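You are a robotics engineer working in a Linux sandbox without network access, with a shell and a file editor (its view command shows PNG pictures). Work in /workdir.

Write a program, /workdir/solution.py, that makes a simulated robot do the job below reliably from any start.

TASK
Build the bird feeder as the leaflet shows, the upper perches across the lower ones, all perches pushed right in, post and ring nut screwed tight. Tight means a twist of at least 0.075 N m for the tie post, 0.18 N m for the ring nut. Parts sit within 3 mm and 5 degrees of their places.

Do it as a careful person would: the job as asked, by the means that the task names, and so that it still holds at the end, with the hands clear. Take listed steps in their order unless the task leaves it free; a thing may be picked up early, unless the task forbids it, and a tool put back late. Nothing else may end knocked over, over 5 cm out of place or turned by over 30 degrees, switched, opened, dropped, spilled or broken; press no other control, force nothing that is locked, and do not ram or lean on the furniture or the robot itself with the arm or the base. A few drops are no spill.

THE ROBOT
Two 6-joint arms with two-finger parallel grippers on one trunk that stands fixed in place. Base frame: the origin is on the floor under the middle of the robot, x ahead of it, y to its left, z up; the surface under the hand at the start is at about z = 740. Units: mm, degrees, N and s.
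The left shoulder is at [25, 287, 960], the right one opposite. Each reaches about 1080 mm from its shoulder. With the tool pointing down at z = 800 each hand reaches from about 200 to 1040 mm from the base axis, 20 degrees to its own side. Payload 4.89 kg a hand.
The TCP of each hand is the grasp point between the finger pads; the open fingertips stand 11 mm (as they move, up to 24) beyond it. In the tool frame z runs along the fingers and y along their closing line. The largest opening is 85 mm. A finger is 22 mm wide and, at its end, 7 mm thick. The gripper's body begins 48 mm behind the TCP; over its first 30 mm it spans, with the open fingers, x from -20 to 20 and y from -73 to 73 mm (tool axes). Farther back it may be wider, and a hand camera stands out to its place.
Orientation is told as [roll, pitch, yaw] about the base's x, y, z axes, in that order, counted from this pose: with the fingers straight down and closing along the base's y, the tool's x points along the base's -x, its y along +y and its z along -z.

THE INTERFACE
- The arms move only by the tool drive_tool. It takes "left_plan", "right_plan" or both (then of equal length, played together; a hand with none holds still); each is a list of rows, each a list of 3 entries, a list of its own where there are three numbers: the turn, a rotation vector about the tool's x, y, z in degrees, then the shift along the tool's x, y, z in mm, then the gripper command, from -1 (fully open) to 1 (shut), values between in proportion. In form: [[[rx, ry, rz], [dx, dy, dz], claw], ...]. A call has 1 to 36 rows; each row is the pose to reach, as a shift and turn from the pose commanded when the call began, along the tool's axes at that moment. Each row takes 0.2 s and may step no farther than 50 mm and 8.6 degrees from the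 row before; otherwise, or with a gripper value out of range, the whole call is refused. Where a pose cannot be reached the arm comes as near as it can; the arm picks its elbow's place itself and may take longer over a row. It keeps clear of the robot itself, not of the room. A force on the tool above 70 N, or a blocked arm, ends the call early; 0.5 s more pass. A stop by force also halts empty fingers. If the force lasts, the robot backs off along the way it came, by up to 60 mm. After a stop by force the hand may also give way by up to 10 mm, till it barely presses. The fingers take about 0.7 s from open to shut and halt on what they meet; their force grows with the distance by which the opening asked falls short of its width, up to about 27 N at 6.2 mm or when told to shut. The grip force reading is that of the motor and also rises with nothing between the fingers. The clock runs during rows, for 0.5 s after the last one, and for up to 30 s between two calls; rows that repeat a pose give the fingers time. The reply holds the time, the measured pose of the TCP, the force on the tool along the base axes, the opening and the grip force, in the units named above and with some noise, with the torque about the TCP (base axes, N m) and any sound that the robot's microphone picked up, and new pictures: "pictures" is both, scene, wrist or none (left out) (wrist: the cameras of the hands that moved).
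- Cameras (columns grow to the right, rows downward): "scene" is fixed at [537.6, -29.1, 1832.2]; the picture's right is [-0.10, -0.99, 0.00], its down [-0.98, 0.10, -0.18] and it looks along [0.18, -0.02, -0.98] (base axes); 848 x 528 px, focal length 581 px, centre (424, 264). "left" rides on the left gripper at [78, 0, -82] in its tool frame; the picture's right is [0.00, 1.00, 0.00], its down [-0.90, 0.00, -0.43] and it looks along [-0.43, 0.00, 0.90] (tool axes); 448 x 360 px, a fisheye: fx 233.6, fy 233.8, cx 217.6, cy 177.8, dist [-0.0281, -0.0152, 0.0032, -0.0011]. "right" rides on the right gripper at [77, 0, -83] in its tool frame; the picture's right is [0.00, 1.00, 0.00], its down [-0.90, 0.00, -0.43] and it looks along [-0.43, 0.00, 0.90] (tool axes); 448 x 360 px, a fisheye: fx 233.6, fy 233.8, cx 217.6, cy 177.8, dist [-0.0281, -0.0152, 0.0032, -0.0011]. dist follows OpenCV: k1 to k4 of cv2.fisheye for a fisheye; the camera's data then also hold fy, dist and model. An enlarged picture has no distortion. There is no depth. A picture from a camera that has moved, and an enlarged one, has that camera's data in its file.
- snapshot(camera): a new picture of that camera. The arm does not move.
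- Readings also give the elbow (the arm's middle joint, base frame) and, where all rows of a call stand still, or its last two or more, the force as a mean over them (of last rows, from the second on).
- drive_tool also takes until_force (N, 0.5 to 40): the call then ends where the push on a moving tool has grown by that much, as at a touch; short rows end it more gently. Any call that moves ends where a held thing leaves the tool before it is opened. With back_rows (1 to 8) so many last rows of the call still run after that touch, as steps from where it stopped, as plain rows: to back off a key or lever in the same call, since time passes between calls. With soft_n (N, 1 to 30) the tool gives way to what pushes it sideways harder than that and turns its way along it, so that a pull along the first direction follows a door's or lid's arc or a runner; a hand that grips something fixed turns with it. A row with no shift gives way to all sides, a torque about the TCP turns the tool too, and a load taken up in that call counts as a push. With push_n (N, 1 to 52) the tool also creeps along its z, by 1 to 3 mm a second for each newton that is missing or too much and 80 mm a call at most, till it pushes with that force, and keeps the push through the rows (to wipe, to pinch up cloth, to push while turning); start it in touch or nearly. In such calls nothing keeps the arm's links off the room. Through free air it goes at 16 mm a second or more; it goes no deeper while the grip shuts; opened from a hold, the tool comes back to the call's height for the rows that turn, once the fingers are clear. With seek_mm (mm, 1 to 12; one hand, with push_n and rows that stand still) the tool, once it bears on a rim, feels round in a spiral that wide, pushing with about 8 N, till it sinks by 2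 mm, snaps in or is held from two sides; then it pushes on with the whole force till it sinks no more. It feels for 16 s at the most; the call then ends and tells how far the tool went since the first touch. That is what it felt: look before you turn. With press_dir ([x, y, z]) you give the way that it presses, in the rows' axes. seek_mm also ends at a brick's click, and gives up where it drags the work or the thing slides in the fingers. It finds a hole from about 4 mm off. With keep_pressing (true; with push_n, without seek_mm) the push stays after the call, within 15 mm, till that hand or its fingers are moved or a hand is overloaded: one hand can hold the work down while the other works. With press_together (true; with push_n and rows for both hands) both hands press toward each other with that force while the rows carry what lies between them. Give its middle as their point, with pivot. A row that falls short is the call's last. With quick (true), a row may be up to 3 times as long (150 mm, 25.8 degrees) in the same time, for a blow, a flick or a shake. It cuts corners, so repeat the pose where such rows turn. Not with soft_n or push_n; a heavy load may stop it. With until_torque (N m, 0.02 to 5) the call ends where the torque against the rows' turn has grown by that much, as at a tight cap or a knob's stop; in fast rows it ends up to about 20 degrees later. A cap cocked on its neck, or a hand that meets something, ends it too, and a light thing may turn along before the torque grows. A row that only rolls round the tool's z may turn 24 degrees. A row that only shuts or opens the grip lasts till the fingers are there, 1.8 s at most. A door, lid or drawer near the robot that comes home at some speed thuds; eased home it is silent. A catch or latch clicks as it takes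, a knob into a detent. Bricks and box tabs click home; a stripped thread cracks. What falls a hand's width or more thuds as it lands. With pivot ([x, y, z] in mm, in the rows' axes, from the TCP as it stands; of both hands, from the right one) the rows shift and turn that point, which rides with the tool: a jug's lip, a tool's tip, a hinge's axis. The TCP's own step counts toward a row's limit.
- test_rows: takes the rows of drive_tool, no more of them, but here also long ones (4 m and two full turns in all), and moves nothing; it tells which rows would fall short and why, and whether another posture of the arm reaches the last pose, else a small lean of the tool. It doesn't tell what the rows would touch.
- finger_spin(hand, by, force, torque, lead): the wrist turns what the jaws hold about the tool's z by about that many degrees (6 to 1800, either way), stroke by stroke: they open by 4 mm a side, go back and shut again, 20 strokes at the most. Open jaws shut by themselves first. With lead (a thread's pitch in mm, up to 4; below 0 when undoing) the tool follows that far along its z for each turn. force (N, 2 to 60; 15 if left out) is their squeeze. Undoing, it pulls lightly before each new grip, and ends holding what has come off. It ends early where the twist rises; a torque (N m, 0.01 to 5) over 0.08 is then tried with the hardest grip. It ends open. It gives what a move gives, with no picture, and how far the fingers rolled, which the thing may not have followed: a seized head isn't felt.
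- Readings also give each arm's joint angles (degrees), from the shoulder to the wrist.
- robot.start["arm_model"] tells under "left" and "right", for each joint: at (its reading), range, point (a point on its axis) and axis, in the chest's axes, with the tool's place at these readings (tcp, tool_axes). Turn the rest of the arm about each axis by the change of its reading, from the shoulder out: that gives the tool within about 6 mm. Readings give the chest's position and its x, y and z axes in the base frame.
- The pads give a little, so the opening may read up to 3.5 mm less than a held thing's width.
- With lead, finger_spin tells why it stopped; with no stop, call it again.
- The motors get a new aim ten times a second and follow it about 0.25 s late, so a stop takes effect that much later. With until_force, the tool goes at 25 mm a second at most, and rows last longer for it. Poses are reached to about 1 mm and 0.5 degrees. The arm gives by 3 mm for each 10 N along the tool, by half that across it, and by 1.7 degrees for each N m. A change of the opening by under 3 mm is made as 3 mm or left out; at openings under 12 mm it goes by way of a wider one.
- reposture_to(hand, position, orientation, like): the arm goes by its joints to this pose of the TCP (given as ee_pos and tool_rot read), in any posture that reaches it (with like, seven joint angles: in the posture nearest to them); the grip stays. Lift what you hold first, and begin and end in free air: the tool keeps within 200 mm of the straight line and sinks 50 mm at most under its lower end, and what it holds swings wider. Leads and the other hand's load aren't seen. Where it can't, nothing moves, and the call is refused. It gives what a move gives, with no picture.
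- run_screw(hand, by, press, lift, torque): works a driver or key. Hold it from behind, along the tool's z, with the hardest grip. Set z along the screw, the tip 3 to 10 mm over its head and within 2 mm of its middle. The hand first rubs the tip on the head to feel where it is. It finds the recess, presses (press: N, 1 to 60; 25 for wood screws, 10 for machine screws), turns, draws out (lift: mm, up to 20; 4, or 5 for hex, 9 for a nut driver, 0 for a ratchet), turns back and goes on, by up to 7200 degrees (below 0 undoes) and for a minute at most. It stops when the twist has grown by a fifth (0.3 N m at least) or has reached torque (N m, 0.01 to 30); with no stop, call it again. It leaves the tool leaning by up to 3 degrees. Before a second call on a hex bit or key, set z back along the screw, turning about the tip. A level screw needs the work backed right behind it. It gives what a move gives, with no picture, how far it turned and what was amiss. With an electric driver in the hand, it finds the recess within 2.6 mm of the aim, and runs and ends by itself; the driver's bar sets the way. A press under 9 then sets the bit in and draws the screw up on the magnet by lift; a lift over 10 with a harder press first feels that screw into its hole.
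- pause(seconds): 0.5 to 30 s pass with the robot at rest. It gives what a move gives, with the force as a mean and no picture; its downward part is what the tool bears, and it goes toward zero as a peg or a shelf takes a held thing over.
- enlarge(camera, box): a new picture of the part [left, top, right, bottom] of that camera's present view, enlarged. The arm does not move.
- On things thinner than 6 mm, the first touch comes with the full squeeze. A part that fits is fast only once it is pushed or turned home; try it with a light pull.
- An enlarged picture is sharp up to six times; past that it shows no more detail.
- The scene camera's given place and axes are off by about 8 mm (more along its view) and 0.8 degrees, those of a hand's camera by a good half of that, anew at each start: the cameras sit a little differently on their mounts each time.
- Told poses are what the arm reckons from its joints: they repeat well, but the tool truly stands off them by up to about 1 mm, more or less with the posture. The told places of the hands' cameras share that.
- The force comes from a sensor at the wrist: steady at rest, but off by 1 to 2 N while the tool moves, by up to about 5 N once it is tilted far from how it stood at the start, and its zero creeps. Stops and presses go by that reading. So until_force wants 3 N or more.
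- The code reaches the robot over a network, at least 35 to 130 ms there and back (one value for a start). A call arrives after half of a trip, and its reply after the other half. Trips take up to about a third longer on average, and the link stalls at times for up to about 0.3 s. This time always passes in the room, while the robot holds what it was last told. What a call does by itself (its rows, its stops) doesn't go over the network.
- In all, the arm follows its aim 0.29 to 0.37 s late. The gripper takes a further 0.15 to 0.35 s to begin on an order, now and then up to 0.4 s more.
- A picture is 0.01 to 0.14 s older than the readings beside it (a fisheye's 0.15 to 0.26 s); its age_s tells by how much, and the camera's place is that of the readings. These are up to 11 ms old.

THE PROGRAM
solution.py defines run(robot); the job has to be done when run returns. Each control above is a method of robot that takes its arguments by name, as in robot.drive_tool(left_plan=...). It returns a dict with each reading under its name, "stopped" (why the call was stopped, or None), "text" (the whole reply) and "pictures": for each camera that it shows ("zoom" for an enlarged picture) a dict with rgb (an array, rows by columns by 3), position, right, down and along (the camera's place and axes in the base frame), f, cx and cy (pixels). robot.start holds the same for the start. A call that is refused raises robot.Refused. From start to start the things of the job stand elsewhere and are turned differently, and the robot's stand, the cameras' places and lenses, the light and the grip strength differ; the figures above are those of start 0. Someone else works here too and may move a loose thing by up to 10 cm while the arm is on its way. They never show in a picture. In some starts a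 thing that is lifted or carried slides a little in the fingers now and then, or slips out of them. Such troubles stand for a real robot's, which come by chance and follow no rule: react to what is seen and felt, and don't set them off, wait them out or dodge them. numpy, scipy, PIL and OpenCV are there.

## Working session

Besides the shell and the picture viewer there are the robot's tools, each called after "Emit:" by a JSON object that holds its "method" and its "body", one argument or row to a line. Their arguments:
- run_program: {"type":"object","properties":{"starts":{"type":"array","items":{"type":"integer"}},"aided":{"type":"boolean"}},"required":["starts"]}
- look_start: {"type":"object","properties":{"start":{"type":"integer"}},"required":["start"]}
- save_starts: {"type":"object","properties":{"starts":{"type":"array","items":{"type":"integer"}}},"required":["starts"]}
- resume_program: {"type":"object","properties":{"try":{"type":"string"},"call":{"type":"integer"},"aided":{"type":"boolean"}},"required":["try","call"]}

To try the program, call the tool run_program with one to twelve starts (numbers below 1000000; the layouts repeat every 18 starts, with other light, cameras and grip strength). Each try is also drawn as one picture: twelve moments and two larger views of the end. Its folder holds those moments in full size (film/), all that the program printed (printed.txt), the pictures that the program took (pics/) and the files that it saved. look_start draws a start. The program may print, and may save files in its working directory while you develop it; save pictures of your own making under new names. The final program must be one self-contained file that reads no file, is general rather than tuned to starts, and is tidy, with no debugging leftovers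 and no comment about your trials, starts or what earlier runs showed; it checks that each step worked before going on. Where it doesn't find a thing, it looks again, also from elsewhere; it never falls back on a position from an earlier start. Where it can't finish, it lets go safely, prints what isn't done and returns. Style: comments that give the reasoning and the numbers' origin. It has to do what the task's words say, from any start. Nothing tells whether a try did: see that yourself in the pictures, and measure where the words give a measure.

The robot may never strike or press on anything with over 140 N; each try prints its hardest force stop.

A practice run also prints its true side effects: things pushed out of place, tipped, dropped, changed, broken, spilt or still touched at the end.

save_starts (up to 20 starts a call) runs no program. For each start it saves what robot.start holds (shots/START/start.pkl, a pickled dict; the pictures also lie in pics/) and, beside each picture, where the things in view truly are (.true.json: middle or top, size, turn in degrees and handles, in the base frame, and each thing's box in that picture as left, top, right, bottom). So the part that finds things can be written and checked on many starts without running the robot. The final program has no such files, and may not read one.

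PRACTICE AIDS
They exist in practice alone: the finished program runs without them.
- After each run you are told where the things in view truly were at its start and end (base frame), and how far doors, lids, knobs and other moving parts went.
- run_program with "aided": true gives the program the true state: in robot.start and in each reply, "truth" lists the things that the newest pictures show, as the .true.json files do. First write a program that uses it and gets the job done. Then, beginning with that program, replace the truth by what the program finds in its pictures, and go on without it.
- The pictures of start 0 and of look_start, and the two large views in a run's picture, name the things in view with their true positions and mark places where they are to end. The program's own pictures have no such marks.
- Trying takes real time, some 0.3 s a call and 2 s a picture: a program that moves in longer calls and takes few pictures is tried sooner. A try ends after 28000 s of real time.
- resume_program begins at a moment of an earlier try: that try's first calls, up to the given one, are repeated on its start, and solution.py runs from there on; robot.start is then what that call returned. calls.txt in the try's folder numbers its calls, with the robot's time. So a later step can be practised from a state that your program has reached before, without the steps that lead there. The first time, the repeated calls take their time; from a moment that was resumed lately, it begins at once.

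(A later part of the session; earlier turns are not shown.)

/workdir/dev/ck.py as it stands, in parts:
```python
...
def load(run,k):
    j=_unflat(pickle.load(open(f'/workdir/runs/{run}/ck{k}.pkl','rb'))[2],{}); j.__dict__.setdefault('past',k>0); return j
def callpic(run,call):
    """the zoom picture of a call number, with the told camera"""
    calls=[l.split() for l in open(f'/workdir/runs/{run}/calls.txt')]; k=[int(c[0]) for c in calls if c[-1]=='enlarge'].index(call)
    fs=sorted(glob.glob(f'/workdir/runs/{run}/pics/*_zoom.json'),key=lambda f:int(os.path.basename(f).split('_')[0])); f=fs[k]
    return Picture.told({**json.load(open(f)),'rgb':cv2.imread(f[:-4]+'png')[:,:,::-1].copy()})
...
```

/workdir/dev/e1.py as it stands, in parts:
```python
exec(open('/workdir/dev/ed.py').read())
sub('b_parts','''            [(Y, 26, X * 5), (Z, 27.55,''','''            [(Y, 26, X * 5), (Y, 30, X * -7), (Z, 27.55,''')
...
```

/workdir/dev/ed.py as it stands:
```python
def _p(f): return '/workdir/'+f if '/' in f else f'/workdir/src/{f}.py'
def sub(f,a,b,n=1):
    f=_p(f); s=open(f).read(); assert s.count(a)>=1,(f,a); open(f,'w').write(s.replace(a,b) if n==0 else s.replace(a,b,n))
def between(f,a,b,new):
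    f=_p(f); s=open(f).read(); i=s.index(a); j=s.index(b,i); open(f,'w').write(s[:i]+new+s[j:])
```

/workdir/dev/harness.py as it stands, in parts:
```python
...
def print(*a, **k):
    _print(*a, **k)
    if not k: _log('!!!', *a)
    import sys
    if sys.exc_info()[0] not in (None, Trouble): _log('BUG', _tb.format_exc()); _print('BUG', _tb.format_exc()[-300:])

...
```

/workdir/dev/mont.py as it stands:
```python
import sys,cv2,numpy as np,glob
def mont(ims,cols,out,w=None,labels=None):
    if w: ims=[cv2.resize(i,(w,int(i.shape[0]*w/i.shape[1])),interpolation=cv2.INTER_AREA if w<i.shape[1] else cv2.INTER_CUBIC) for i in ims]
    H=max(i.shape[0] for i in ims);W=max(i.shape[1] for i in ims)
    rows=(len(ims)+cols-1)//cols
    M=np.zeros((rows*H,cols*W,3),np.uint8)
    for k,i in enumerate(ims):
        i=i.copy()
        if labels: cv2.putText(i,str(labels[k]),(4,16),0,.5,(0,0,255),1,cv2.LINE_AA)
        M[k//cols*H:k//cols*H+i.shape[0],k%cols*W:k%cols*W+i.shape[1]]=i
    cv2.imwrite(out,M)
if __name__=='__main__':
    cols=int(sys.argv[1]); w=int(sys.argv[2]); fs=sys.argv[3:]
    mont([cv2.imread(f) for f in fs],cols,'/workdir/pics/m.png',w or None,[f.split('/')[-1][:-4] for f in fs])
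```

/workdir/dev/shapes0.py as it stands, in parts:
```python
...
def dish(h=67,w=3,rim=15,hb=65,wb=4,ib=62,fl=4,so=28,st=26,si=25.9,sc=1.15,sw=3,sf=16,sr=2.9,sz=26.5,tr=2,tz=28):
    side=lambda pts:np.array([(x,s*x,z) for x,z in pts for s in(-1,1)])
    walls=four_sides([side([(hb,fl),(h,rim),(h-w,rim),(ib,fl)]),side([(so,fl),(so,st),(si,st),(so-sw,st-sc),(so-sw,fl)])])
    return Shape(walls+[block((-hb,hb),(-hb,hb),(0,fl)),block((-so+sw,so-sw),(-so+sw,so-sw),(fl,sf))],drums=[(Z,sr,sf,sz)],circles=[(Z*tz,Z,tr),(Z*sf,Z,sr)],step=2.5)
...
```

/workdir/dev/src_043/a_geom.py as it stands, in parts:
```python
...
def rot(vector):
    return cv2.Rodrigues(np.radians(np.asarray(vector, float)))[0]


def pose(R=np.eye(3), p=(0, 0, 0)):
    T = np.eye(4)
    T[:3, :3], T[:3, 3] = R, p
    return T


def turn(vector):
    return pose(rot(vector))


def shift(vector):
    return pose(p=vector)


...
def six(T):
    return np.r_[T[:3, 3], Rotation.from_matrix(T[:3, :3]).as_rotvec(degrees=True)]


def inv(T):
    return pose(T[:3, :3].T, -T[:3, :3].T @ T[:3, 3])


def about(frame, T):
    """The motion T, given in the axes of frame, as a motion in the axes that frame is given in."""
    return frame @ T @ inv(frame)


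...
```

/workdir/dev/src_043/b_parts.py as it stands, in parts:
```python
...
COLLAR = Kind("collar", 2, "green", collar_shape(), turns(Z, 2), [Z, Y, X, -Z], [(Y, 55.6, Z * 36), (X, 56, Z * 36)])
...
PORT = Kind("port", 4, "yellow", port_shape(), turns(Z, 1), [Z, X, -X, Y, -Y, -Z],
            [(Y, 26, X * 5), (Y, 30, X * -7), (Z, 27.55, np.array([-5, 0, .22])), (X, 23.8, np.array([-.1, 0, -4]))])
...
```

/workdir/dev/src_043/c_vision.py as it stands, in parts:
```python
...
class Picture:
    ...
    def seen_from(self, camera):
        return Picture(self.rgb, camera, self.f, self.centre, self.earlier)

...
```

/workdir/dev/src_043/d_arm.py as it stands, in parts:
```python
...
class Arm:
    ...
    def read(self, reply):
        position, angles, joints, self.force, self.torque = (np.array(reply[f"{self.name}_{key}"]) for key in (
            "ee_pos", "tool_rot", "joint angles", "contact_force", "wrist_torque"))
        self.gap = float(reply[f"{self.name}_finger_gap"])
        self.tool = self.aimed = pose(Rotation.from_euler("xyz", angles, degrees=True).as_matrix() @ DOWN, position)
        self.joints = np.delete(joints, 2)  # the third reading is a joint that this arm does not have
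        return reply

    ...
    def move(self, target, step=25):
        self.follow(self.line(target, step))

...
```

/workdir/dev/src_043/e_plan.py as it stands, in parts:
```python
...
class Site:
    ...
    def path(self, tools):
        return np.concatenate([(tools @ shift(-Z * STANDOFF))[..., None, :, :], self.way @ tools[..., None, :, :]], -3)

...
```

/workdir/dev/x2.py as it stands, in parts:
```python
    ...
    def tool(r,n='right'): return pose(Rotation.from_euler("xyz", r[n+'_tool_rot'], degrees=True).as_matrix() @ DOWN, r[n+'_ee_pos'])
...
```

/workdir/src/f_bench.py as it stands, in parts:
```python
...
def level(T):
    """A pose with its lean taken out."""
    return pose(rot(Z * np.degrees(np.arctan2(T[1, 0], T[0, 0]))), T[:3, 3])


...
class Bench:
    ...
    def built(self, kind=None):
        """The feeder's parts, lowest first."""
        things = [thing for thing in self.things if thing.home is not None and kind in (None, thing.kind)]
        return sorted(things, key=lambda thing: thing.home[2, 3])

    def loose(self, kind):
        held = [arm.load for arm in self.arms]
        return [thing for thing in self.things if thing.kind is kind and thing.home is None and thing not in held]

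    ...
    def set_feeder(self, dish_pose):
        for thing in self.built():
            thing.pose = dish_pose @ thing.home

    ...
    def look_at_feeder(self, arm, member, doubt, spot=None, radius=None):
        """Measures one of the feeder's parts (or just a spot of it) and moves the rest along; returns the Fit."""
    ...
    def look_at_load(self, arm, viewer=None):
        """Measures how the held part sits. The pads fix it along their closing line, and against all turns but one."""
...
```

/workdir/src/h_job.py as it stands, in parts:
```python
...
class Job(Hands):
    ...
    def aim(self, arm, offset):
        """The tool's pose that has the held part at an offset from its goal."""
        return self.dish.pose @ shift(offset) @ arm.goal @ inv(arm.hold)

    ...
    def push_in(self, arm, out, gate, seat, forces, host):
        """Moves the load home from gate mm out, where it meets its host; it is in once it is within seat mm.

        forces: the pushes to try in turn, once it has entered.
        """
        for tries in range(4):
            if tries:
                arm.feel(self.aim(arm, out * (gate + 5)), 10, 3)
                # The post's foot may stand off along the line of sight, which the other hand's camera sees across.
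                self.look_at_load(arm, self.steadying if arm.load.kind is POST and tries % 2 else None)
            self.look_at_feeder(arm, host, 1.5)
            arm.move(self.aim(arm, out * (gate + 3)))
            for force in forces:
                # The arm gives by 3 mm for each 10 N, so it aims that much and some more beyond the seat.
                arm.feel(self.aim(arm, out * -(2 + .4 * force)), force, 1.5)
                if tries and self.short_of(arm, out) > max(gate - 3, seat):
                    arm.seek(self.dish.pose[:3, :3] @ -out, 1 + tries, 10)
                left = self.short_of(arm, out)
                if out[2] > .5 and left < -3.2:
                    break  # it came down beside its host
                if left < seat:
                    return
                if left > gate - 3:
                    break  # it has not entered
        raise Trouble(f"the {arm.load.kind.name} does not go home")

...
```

```bash
cd /workdir/dev; R=../runs/043_start200/fits; python3 mont.py 3 450 $R/0347_port.jpg $R/0349_collar.jpg $R/0353_port.jpg $R/0354_collar.jpg $R/0358_port.jpg $R/0359_collar.jpg; cd ..;  W=150 ./lg 043_start200 10 10 | grep -vE 'plan|fit (roof|tube|washer|ring|perch)' | sed -n '47,100p' | grep -E 'fit|left|!!!|until' | head -40
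```

```text
 left -5.7
 #362 835s l 15 {'until_force': 10} p[703.7 37.4 939.7] r[0. -39. -91.] F[-1.7 0.2 1.7] g26.0
 #363 fit port 0.53 n355 at [703. 10.8 921.6] moved [-0.2 -0.5 0. 0. 0.1 -0.1]
 #363 fit port 0.53 n354 at [703. 10.7 921.6] moved [-0.4 -0.2 0.2 -0. 0.1 -0. ]
 #364 fit collar 0.10 n432 at [703.1 -21.9 879.3] moved [-0.1 0.1 0.7 0. -0. 0.6]
 #366 842s l 27 {'until_force': 8} p[703.6 37.2 901.1] r[-0. -39. -90.] F[-1.2 0. 2.3] g26.0
 left -5.5
 left -5.5
 left -5.5
 #367 845s l 12 {'until_force': 12} p[703.7 37.5 949.3] r[-0. -39. -90.] F[-1.3 0. 1.4] g26.0
!!! port 3: the port does not go home
 #371 860s l 26 {'until_force': 4} p[745.7 184.2 780.8] r[-0. -40. 0.] F[-0.8 0.5 1.9] g26.0 STOP: the force on the tool changed by as much as was ask
 #408 fit feeder 0.22 n975 at [700.4 -32.6 867.1] moved [-2.6 -10.7 1.5 0. -0. -0.7]
 #408 fit feeder 0.34 n979 at [700.5 -35.9 865.3] moved [-2.1 -13.7 -0.3 0.1 -0.3 -0.3]
 #408 fit port 0.54 n619 at [773.8 185.7 764.1] moved [1.3 2. 1.1 0. 0.3 -0. ]
 #408 fit port 0.68 n299 at [670.9 233.7 764.5] moved [-0.2 -0.2 1.6 -0.8 -0.6 0.1]
 #412 fit port 0.67 n521 at [773.5 185.7 763.5] moved [-0.3 -0. -0.6 -0.1 -0.2 -0.1]
 #412 fit port 0.67 n521 at [773.7 185.7 763.2] moved [-0.4 -0. 0.5 -0. 0. -0. ]
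 #414 903s l 15 {'until_force': 5} p[755.2 185.2 775.4] r[-0. -15. 0.] F[-0.7 0.6 0.7] g36.7
 #418 fit port 0.50 n397 at [700.4 -1.2 931. ] moved [1. -1.1 -0.1 -0.1 -0. 0.6]
 #418 fit port 0.50 n397 at [700.4 -1.1 931.1] moved [1.1 -1.1 -0.2 -0. -0. 0.7]
 #419 fit dish 0.47 n633 at [702.1 -33. 753.7] moved [0.9 1.9 -0.3 0. -0.1 -0.1]
 #420 fit collar 0.49 n326 at [700.6 -33.8 878.3] moved [-1.3 -0.8 0.6 -0.1 0. -0. ]
 #422 920s l 27 {'until_force': 8} p[702.6 17.4 900.5] r[-0. -15. -90.] F[-0.8 0.6 2.8] g26.0 STOP: the force on the tool changed by as much as was as
 left 0.2
 #425 fit dish 0.52 n609 at [702.1 -33.2 753.7] moved [1.4 0.7 -0.6 0.1 -0. 0. ]
 #426 fit port 0.63 n512 at [702. -0. 888.4] moved [-0.1 -0.4 0.9 -0. -0.8 -0. ]
 #426 fit port 0.63 n512 at [702. 0.1 888.5] moved [-0.2 -0.4 1. 0. -0.8 -0. ]
 #426 fit port 0.65 n512 at [702. 0.1 888.6] moved [-0.3 -0.4 1.2 0. -1.3 -0. ]
```

View /workdir/pics/m.png

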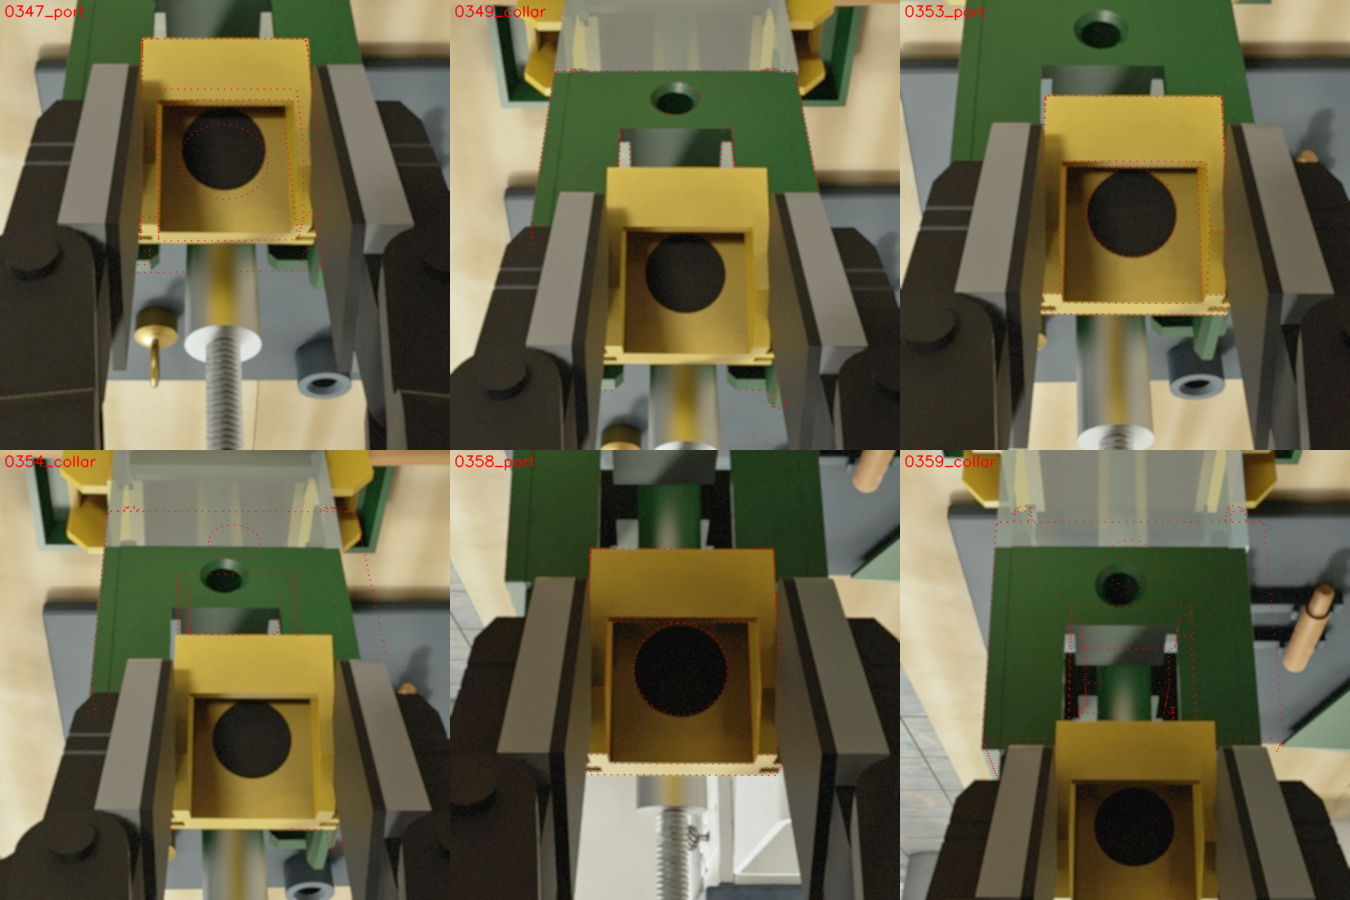

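```bash
cd /workdir; python3 - <<'EOF'
exec(open('/workdir/dev/ed.py').read())
sub('h_job','''            self.look_at_feeder(arm, host, 1.5)
            arm.move(self.aim(arm, out * (gate + 3)))''','''            if not self.look_at_feeder(arm, host, 1.5).holds and tries:
                self.look_at_feeder(arm, host, 6)  # the miss may have shoved the feeder
            arm.move(self.aim(arm, out * (gate + 3)))''')
EOF
cat > /tmp/p3.py <<'EOF'
import sys; sys.path.insert(0,'/workdir/dev')
from ck import *
run='043_start200'; j=load(run,10); a=j.left
def setup(call):
    p=callpic(run,call); a.tool=p.camera@inv(a.camera); a.gap=26; p=p.seen_from(about(a.tool,a.mount)@p.camera); a.picture=lambda *x:p; return p
p=setup(347); th=j.loose(PORT)[0]; T=pose(rot(Z*90),[704.4,13.4,930.5]); th.pose=T; a.load=th; a.taken=a.hold=inv(a.tool)@T
c=j.built(COLLAR)[1]; j.set_feeder(shift([704.3,-19.3,740])@level(pose(j.dish.pose[:3,:3])))
t=time.time(); j.look_at_load(a); pads=a.tool@shift(Z*12); print(six(inv(pads)@th.pose@inv(T)@pads),time.time()-t)
for call in (354,359,364):
    j.set_feeder(shift([703.1,-21.9,740])@turn(Z*90*round(six(j.dish.pose)[5]/90))); p=setup(call); th.pose=a.tool@a.hold
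    f=j.look_at_feeder(a,c,6); print(call,f.score,j.dish.middle)
EOF
python3 /tmp/p3.py
```

```text
[-2.51 -0.26  7.77 -0.26 25.04  0.48] 1.2753238677978516
354 0.28895356080543233 [701.04 -35.06 756.55]
359 0.42599342767692905 [700.7  -34.29 753.33]
364 0.37845672847890854 [700.49 -35.01 755.75]
```

```bash
cd /workdir && ls && wc -l src/* && cat build.py && ls runs | tail -8
```

```text
build.py
data
dev
lg
pics
runs
shots
solution.py
src
start0
tab.py
   211 src/a_geom.py
    85 src/b_parts.py
   499 src/c_vision.py
   220 src/d_arm.py
   304 src/e_plan.py
   387 src/f_bench.py
   264 src/g_hands.py
   397 src/h_job.py
    10 src/i_run.py
  2377 total
"""build.py            -> final solution.py
   build.py dev [RUN STEP] [last=N] [keep] [noretry] [extra=file] -> with the harness"""
import sys,glob,pickle
a=sys.argv[1:]
src='\n\n'.join(open(f).read().rstrip('\n')+'\n' for f in sorted(glob.glob('/workdir/src/[a-z]_*.py')))
if a and a[0]=='dev':
    opt=dict(x.split('=') for x in a if '=' in x); pos=[x for x in a[1:] if '=' not in x and x not in('keep','noretry')]
    res=(pos[0],int(pos[1])) if pos else None
    src+=f"\nRESUME={res!r}\nLAST={opt.get('last')}\nKEEP={'keep' in a}\nROUNDS={opt.get('rounds',14)}\ndef EXTRA(job): pass\n"+open('/workdir/dev/harness.py').read()
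    if 'extra' in opt: src+='\n'+open(opt['extra']).read()
    if res: print('resume',res[0],'call',pickle.load(open(f'/workdir/runs/{res[0]}/ck{res[1]}.pkl','rb'))[1])
compile(src,'s','exec'); open('/workdir/solution.py','w').write(src)
042_start175
042_start176
043_start200
043_start201
043_start202
043_start203
043_start204
043_start205
```

```bash
cd /workdir && cat src/h_job.py src/i_run.py
```

```text
# ------------------------------------------------------------------- the job
# Places are in the dish's axes, as the parts' sizes stack up.

POST_TOP, STOREY = 250, 88
THREAD = 4.5  # the post and the nut slide on till this far from home, and have to be turned from there
SAG = about(shift(X * -29), turn(Y * 2.7))  # a perch that is let go tips by its pin's play
DROOP = shift(X * 9) @ about(shift(X * -33), turn(Y * 7))  # and by so much more if the pin is only half in
TIGHT = {POST: .075, NUT: .18}  # N m, as the task asks


class Job(Hands):
    def __init__(self, robot):
        super().__init__(robot)
        self.last_looks, self.minded = 0, False  # minded: all perches were seen to be right in after the last step

    def aim(self, arm, offset):
        """The tool's pose that has the held part at an offset from its goal."""
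        return self.dish.pose @ shift(offset) @ arm.goal @ inv(arm.hold)

    def short_of(self, arm, out):
        """How far the held part still is from its goal, along the way out."""
        middle = arm.load.kind.shape.middle
        return float((apply(inv(self.dish.pose) @ arm.load.pose, middle) - apply(arm.goal, middle)) @ out)

    def bring(self, kind, homes, out, clear, arms):
        """Fetches a part and brings it clear mm out from one of its homes; returns the arm, or None if it had to be relaid."""
        homes = [home @ S for home in homes for S in kind.alike]

        def site_for(arm):
            way = [shift(self.dish.pose[:3, :3] @ out * d) for d in np.linspace(0, clear, int(clear / 30) + 2)]
            return Site([self.dish.pose @ home for home in homes], way, self.room(arm))

        arm, plan = self.fetch(kind, arms, site_for)
        if arm:
            arm.goal = homes[plan[3][0]]
            self.travel(arm, self.aim(arm, out * clear))
            self.look_at_load(arm)
        return arm

    def push_in(self, arm, out, gate, seat, forces, host):
        """Moves the load home from gate mm out, where it meets its host; it is in once it is within seat mm.

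        forces: the pushes to try in turn, once it has entered.
        """
        for tries in range(4):
            if tries:
                arm.feel(self.aim(arm, out * (gate + 5)), 10, 3)
                # The post's foot may stand off along the line of sight, which the other hand's camera sees across.
                self.look_at_load(arm, self.steadying if arm.load.kind is POST and tries % 2 else None)
            if not self.look_at_feeder(arm, host, 1.5).holds and tries:
                self.look_at_feeder(arm, host, 6)  # the miss may have shoved the feeder
            arm.move(self.aim(arm, out * (gate + 3)))
            for force in forces:
                # The arm gives by 3 mm for each 10 N, so it aims that much and some more beyond the seat.
                arm.feel(self.aim(arm, out * -(2 + .4 * force)), force, 1.5)
                if tries and self.short_of(arm, out) > max(gate - 3, seat):
                    arm.seek(self.dish.pose[:3, :3] @ -out, 1 + tries, 10)
                left = self.short_of(arm, out)
                if out[2] > .5 and left < -3.2:
                    break  # it came down beside its host
                if left < seat:
                    return
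                if left > gate - 3:
                    break  # it has not entered
        raise Trouble(f"the {arm.load.kind.name} does not go home")

    def thread(self, arm, entry, gate):
        """Lowers the load over the post's tip, which it meets at most entry mm above its home, down to its host."""
        post = self.built(POST)[0]
        arm.move(self.aim(arm, Z * (entry + 5)))
        self.look_at_feeder(arm, post, 1.5, apply(post.pose, Z * 215), 30)
        arm.move(self.aim(arm, Z * (entry + 4)))
        if arm.feel(self.aim(arm, Z * (gate + 5)), 5, 5) > 2:
            arm.seek(-Z, 3, 8)
            if self.short_of(arm, Z) > gate + 7 and arm.feel(self.aim(arm, Z * (gate + 5)), 5, 5) > 2:
                raise Trouble(f"the {arm.load.kind.name} caught on the post")
        self.look_at_load(arm)

    def sound(self, arm):
        """Finds how far the post reaches out of the hand, by a touch on the dish's floor between the stud and the socket.

        The post mirrors what is round it, so that a picture hardly tells whether it has slid in the fingers.
        """
        beside = 14 * unit(arm.tool[:3, 1] @ self.dish.pose[:3, :3] * [1, 1, 0])
        arm.move(self.aim(arm, beside + Z * self.short_of(arm, Z)))
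        if arm.feel(self.aim(arm, beside - Z * 45), 4, 3) < 1:
            raise Trouble("the post's foot does not meet the dish")
        arm.load.pose = shift(-Z * (self.short_of(arm, Z) + THREAD)) @ arm.load.pose
        arm.hold = arm.taken = inv(arm.tool) @ arm.load.pose
        arm.move(self.aim(arm, beside + Z * 15), 8)
        self.look_at_load(arm)

    def build_in(self, arm):
        arm.load.home = arm.goal
        self.set_feeder(self.dish.pose)
        self.let_go(arm)

    def withdraw(self, arm, out, clear):
        """Takes the load out again the way it came; if it is stuck, it is left for the check to judge."""
        way = self.dish.pose[:3, :3] @ out * (clear - self.short_of(arm, out))
        if not arm.is_empty and arm.feel(shift(way) @ arm.tool, 12, 5) > 5:
            self.build_in(arm)

    def put_on(self, kind, homes, host, entry, gate, arms, seat=1.2):
        """Lowers a part onto the feeder. entry, gate: heights over home where it passes the post's tip, and meets its host."""
        clear = max(entry, gate) + (45 if kind is POST else 15)  # the post may have slid down unseen
        arm = self.bring(kind, homes, Z, clear, arms)
        if arm:
            self.find_feeder(arm)
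            try:
                if kind is POST:
                    self.sound(arm)
                if entry > gate:
                    self.thread(arm, entry, gate)
                self.push_in(arm, Z, gate, seat, (8,) if kind in TIGHT else (8, 20, 35), host)
            except Trouble:
                self.withdraw(arm, Z, clear)
                raise
            self.build_in(arm)
        return arm

    def view(self, arm, thing, spot, out):
        """Goes to see a spot on a part: best from somewhere new and near, square to the way out, with nothing in between."""
        views = np.vstack([self.views_of(arm, spot, distance) for distance in (190, 260, 330)])
        if not len(views):
            raise Trouble(f"the {thing.kind.name} cannot be viewed")
        eyes = (views @ arm.camera)[:, :3, 3]
        cost = np.abs(np.minimum(farness(views, arm.tool), 3) - 1.5) + sum(1.5 * (farness(views, tool) < .7) for tool in self.viewed)
        cost += norm(eyes - spot, axis=1) / 150 + 6 * np.abs(unit(eyes - spot) @ self.dish.pose[:3, :3] @ out)
        self.viewed.append(views[(cost + [8 * self.hidden(thing, eye) for eye in eyes]).argmin()])
        self.travel(arm, self.viewed[-1])

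    def amiss(self, arm, thing, out, limit=2.4):
        """Looks at a part that was let go. None if it sits at home; else its pose, askew or more than limit mm out.

        arm: the one that has it in view, if any.
        """
        shape = thing.kind.shape
        spot = Z * 205 if thing.kind is POST else shape.middle  # the post's height shows only at its upper end
        for looks in range(3):
            if looks or arm is None:
                self.free_feeder()
                arm = arm or self.nearer_arm(thing.middle)
                self.view(arm, thing, apply(thing.pose, spot), out)
            self.find_feeder(arm)
            frame = pose(self.dish.pose[:3, :3], apply(thing.pose, spot))
            picture = arm.picture(frame[:3, 3], min(shape.radius, 70) + 12)
            play = [1.5 if thing.kind is PERCH else .5] * 3
            home, along = (self.refit(picture, thing, np.r_[.6 + mm * np.abs(out), play], frame, [arm]) for mm in (0, 3))
            if thing.kind is PERCH:
                askew = self.refit(picture, thing, [3, .8, 1.5, 1, 4, 2], thing.pose @ DROOP, [arm], thing.pose @ DROOP)
            else:
                askew = self.refit(picture, thing, [3, 3, 5, 5, 5, 5 + 5 * looks], frame, [arm])
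            # A fit with more freedom always scores a little higher, so it has to win clearly, and not by hiding lines.
            for fit in (along, askew):
                fit.score *= min((fit.count + 10) / (home.count + 10), 1)
            if askew.score > max(home.score, along.score, LIKELY) + .08:
                return None if near_alike(thing.kind, askew.pose, thing.pose, limit, 4) else askew.pose
            best = along if along.score > home.score + .02 else home
            if best.holds:
                return best.pose if (apply(best.pose, shape.middle) - thing.middle) @ frame[:3, :3] @ out > limit else None
        self.lose(thing)
        raise Trouble(f"the {thing.kind.name} is not in its place")

    def unchecked(self, kind):
        return next((thing for thing in self.built(kind) if not thing.done), None)

    def fit(self, kind, *how):
        """Puts a part on, as put_on does, and makes sure that it has gone right down. If not, it counts as loose again."""
        arm = None if self.unchecked(kind) else self.put_on(kind, *how)
        thing = self.unchecked(kind)
        if thing:
            seen = self.amiss(arm, thing, Z)
            if seen is not None:
                thing.home, thing.pose = None, seen
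                raise Trouble(f"the {kind.name} does not sit right")
            thing.done = True

    def screw_on(self, kind, home, host, gate, handles):
        """Sets a part on its thread and spins it tight, while the left hand keeps the feeder from turning along.

        It meets the thread gate mm above home, and slides on it to within THREAD mm.
        """
        arm, at, grasp = self.right, self.dish.pose @ home, SPIN_GRASP[kind]
        sweep = [arm_cloud(RIGHT, at @ turn(Z * a) @ grasp[0][0], grasp[1][0] + OPEN)[::3] for a in range(0, 360, 30)]
        sweep.append(apply(at, kind.shape.skin))
        thing = self.unchecked(kind)
        if not thing:
            if not any(other.kind is kind for other in self.things):
                self.scout(kind)  # first, as it may lie where the left hand is to go
            self.steady(handles, sweep)
            if not self.put_on(kind, [shift(Z * THREAD) @ home], host, 0, gate - THREAD, [arm], 3.7):
                return
        # Only that it stands there matters as yet.
        self.amiss(None if thing else arm, self.unchecked(kind), Z)
        thing = self.unchecked(kind)
        self.steady(handles, sweep)
        # The wrist starts in the middle of its range, to have room for long strokes.
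        self.hold_feeder(arm, thing, grasp, cost=lambda tools: np.abs(joints_for(arm.side, tools)[:, 5]) / 30)
        tight = arm.tighten(TIGHT[kind])
        thing.home = home
        self.set_feeder(self.dish.pose)
        self.let_go(arm)
        # Its height tells a cocked thread from a tight one, and is best seen from the side.
        seen = self.amiss(None, thing, Z)
        if seen is not None:
            thing.home = shift(Z * (seen - thing.pose)[2, 3]) @ home
        if seen is not None or not tight:
            raise Trouble(f"the {kind.name} is not tight yet")
        thing.done = True

    # -- the leaflet's steps

    def set_dish(self):
        """Step 1. The dish goes to bare table, square to the robot, as near to both arms as there is room for."""
        table = self.table
        points = np.vstack([thing.cloud for thing in self.things if thing is not self.dish])
        grid = table.grid[..., :2]
        own = np.abs(apply(inv(self.dish.pose), table.grid)[..., :2]).max(2) < 80
        before = table.front - grid[..., 0]
        # Its corners sweep a circle of 95 mm when it is turned, which may stand out over the table's edge.
        free = depth_in((table.bare | own | (before > -10)) & (before < 22))
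        apart = cKDTree(points[::5, :2]).query(grid, distance_upper_bound=160)[0]
        cost = 8 * np.maximum(105 - np.minimum(free, apart), 0) + .1 * norm(grid - self.dish.pose[:2, 3], axis=2)
        # Parts that are left beside it need room for a finger, and what slips near it should not fall off the table.
        cost += 1.5 * np.maximum(140 - apart, 0) + .5 * np.maximum(130 + before, 0)
        # The right hand has to reach over the finished feeder to spin the nut, which it does up to 838 mm out.
        left, right = (norm(grid - PAN[:2] * [1, side], axis=2) for side in (LEFT, RIGHT))
        cost += np.maximum(np.maximum(left, right + 20), 780) + 10 * np.maximum(right - 815, 0)
        self.place = grid[np.unravel_index(cost.argmin(), cost.shape)]
        self.move_feeder(self.dish, grasps_of(DISH), round(six(self.dish.pose)[5] / 90) * 90)

    def fit_post(self):
        """Step 2. The stud stands 12 mm high."""
        self.screw_on(POST, shift(Z * 16), self.dish, 12, [self.dish] + self.built(COLLAR))

    def fit_collar(self, storey):
        """Steps 3 and 7."""
        if storey == 0:
            homes, host = [shift(Z * 18) @ turn(Z * a) for a in (0, 90)], self.dish
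        else:
            host = self.built(COLLAR)[0]
            homes = [shift(Z * STOREY) @ host.home @ turn(Z * 90)]
        self.fit(COLLAR, homes, host, POST_TOP - homes[0][2, 3], 8, self.arms)

    def open_side(self, kind, storey, side):
        """Turns a slotted wall that still lacks a part of this kind to an arm; returns its collar and its axes (x outward)."""
        collar = self.built(COLLAR)[storey]
        walls = [collar.home @ S for S in COLLAR.alike]
        taken = [thing.home[:3, 3] for thing in self.built(kind) if thing.done]
        walls = [W for W in walls if all(norm(place - apply(W, [45, 0, 30])) > 35 for place in taken)]
        # Of two that are equally far round, it is the one that a clockwise turn brings there.
        wall = max(walls, key=lambda W: (self.dish.pose @ W)[:2, 0] @ [-.5, 1] * side)
        self.face(wall[:3, 0], side)
        return collar, wall

    def fit_port(self, storey):
        """Steps 4 and 8."""
        collar, wall = self.open_side(PORT, storey, LEFT)
        self.fit(PORT, [wall @ shift([33.17, 0, 41.55])], collar, 28, 28, [self.left])

    def fit_perch(self, storey):
        """Steps 5 and 9."""
        collar, wall = self.open_side(PERCH, storey, RIGHT)
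        home = wall @ shift([49, 0, 17.7])
        perch = next((perch for perch in self.built(PERCH) if norm((perch.home - home)[:3, 3]) < 30), None)
        stood_out = perch is not None and perch.measured
        if stood_out or perch is None:
            perch = self.push_perch(perch, collar, home)
        if perch:
            perch.home = home @ SAG
            # A look may be off by a mm or two, so a second, firmer push counts for more; a last look follows.
            self.check_perch(perch, 4 if stood_out else 2.4)

    def push_perch(self, perch, collar, home):
        """Pushes in a perch that stands out, or else a new one, while the left hand holds the collar; returns the perch."""
        arm, out, force = self.right, home[:3, 0], 22 if perch else 12  # from 30 N on the collar would tip
        self.steady([collar], height=TABLE + home[2, 3])
        if perch:
            perch.measured = False
            self.hold_feeder(arm, perch, grasps_of(PERCH))
            # It is levelled about its pin, lest that jam.
            lean = np.degrees(np.cross(perch.pose[:3, 0], self.dish.pose[:3, :3] @ out))
            arm.move(about(shift(apply(perch.pose, X * -33)), turn(lean)) @ arm.tool)
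        elif self.bring(PERCH, [home], out, 30, [arm]):
            perch = arm.load
            try:
                self.push_in(arm, out, 17, 2, (6, 14, 22), self.dish)
            except Trouble:
                self.withdraw(arm, out, 30)
                raise
        if perch:
            arm.feel(shift(self.dish.pose[:3, :3] @ out * -25) @ arm.tool, force, 1.5)
            perch.home = home
            self.set_feeder(self.dish.pose)
            self.let_go(arm)
        return perch

    def check_perch(self, perch, limit):
        """Views a perch from the side. If it stands out by more than limit mm, its step is open again."""
        self.set_feeder(self.dish.pose)
        perch.done = perch.measured = False
        seen = self.amiss(None, perch, unit(perch.home[:3, 3] * [1, 1, 0]), limit)
        perch.done, perch.measured = seen is None, True
        if not perch.done:
            perch.home, perch.pose = inv(self.dish.pose) @ seen, seen

    def fit_tube(self, storey):
        """Steps 6 and 10."""
        host = self.built(COLLAR)[storey]
        home = shift(Z * 56) @ host.home
        self.fit(TUBE, [home], host, POST_TOP - home[2, 3], 8, self.arms)

    def fit_roof(self):
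        """Step 11."""
        self.fit(ROOF, [shift(Z * 195)], self.dish, POST_TOP - 195, 7, self.arms[::-1], 2.5)

    def fit_washer(self):
        """Step 12."""
        self.fit(WASHER, [shift(Z * 231)], self.built(ROOF)[0], POST_TOP - 231, POST_TOP - 231, self.arms[::-1])

    def fit_nut(self):
        """Step 13."""
        self.screw_on(NUT, shift(Z * 240), self.built(WASHER)[0], POST_TOP - 240, self.built(COLLAR) + self.built(TUBE))

    def mind_perches(self):
        """The perches sit loosely, so that later work can shake one outward."""
        for perch in self.built(PERCH):
            # A square view is good to about a mm. What is left after another push may be that error.
            self.check_perch(perch, 1.8 + .4 * self.last_looks)
        self.last_looks += 1
        self.minded = all(perch.done for perch in self.built(PERCH))

    def steps_left(self):
        """(name, action) of the steps that are still to do, in the leaflet's order."""
        steps = [(DISH, 0, self.set_dish), (POST, 0, self.fit_post)]
        for storey in (0, 1):
            steps += [(kind, storey, partial(action, storey)) for kind, action in (
                (COLLAR, self.fit_collar), (PORT, self.fit_port), (PORT, self.fit_port),
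                (PERCH, self.fit_perch), (PERCH, self.fit_perch), (TUBE, self.fit_tube))]
        steps += [(ROOF, 1, self.fit_roof), (WASHER, 1, self.fit_washer), (NUT, 1, self.fit_nut)]
        left = [] if self.past else [("first look", self.first_look)]
        done = [(thing.kind, thing.home[2, 3] > STOREY) for thing in self.built() if thing.done]
        for k, (kind, storey, action) in enumerate(steps):
            if (kind, storey) in done:
                done.remove((kind, storey))
            else:
                number = sum(step[0] is kind for step in steps[:k + 1])
                left.append((kind.name + (f" {number}" if kind.count > 1 else ""), action))
        return left + [("last look at the perches", self.mind_perches)] * (not self.minded)

    def recover(self):
        """After trouble: empties the hands and looks over the table again."""
        for arm in self.arms:
            arm.read(self.robot.pause(seconds=.5))
            if arm.load and arm.is_empty:
                if arm.goal is not None and norm((arm.load.pose - self.dish.pose @ arm.goal)[:2, 3]) < 20:
                    # It slipped over its place and may have fallen in; the check will tell.
                    self.build_in(arm)
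                else:
                    self.lose(arm.load)
                    self.let_go(arm)
        self.free_feeder()
        for arm in self.arms:
            if arm.load:
                # Left in the hand it would be carried off the table, and a new grip may be a better one.
                self.lay(arm)
        if self.past:
            self.survey()

    def finish(self):
        """Leaves the hands empty and clear of the work."""
        self.free_feeder()
        for arm in self.arms:
            if arm.load:
                arm.feel(shift(Z * (TABLE - arm.load.lowest)) @ arm.tool, 4, 5)
                self.let_go(arm)
        if self.table:
            for arm in self.arms:
                self.travel(arm, parking(arm))

    def work(self, rounds=14):
        """Does the next step; tells whether it got done in so many rounds."""
        name, troubled = self.steps_left()[0][0], False
        self.laid, self.viewed, self.surveys = [], [], 0
        for _ in range(rounds):
            try:
                if troubled:
                    self.recover()
                troubled = False
                self.steps_left()[0][1]()
            except Exception as trouble:  # also a refused call, or a picture that the reckoning breaks down on
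                print(f"{name}: {trouble}")
                troubled = True
            if name not in dict(self.steps_left()):
                return True
        return False
def run(robot):
    job = Job(robot)
    while job.steps_left() and job.work():
        pass
    try:
        job.finish()
    except Exception as trouble:
        print(f"clearing the hands: {trouble}")
    left = [name for name, _ in job.steps_left()]
    print("Not done: " + ", ".join(left) if left else "The feeder is built.")
```

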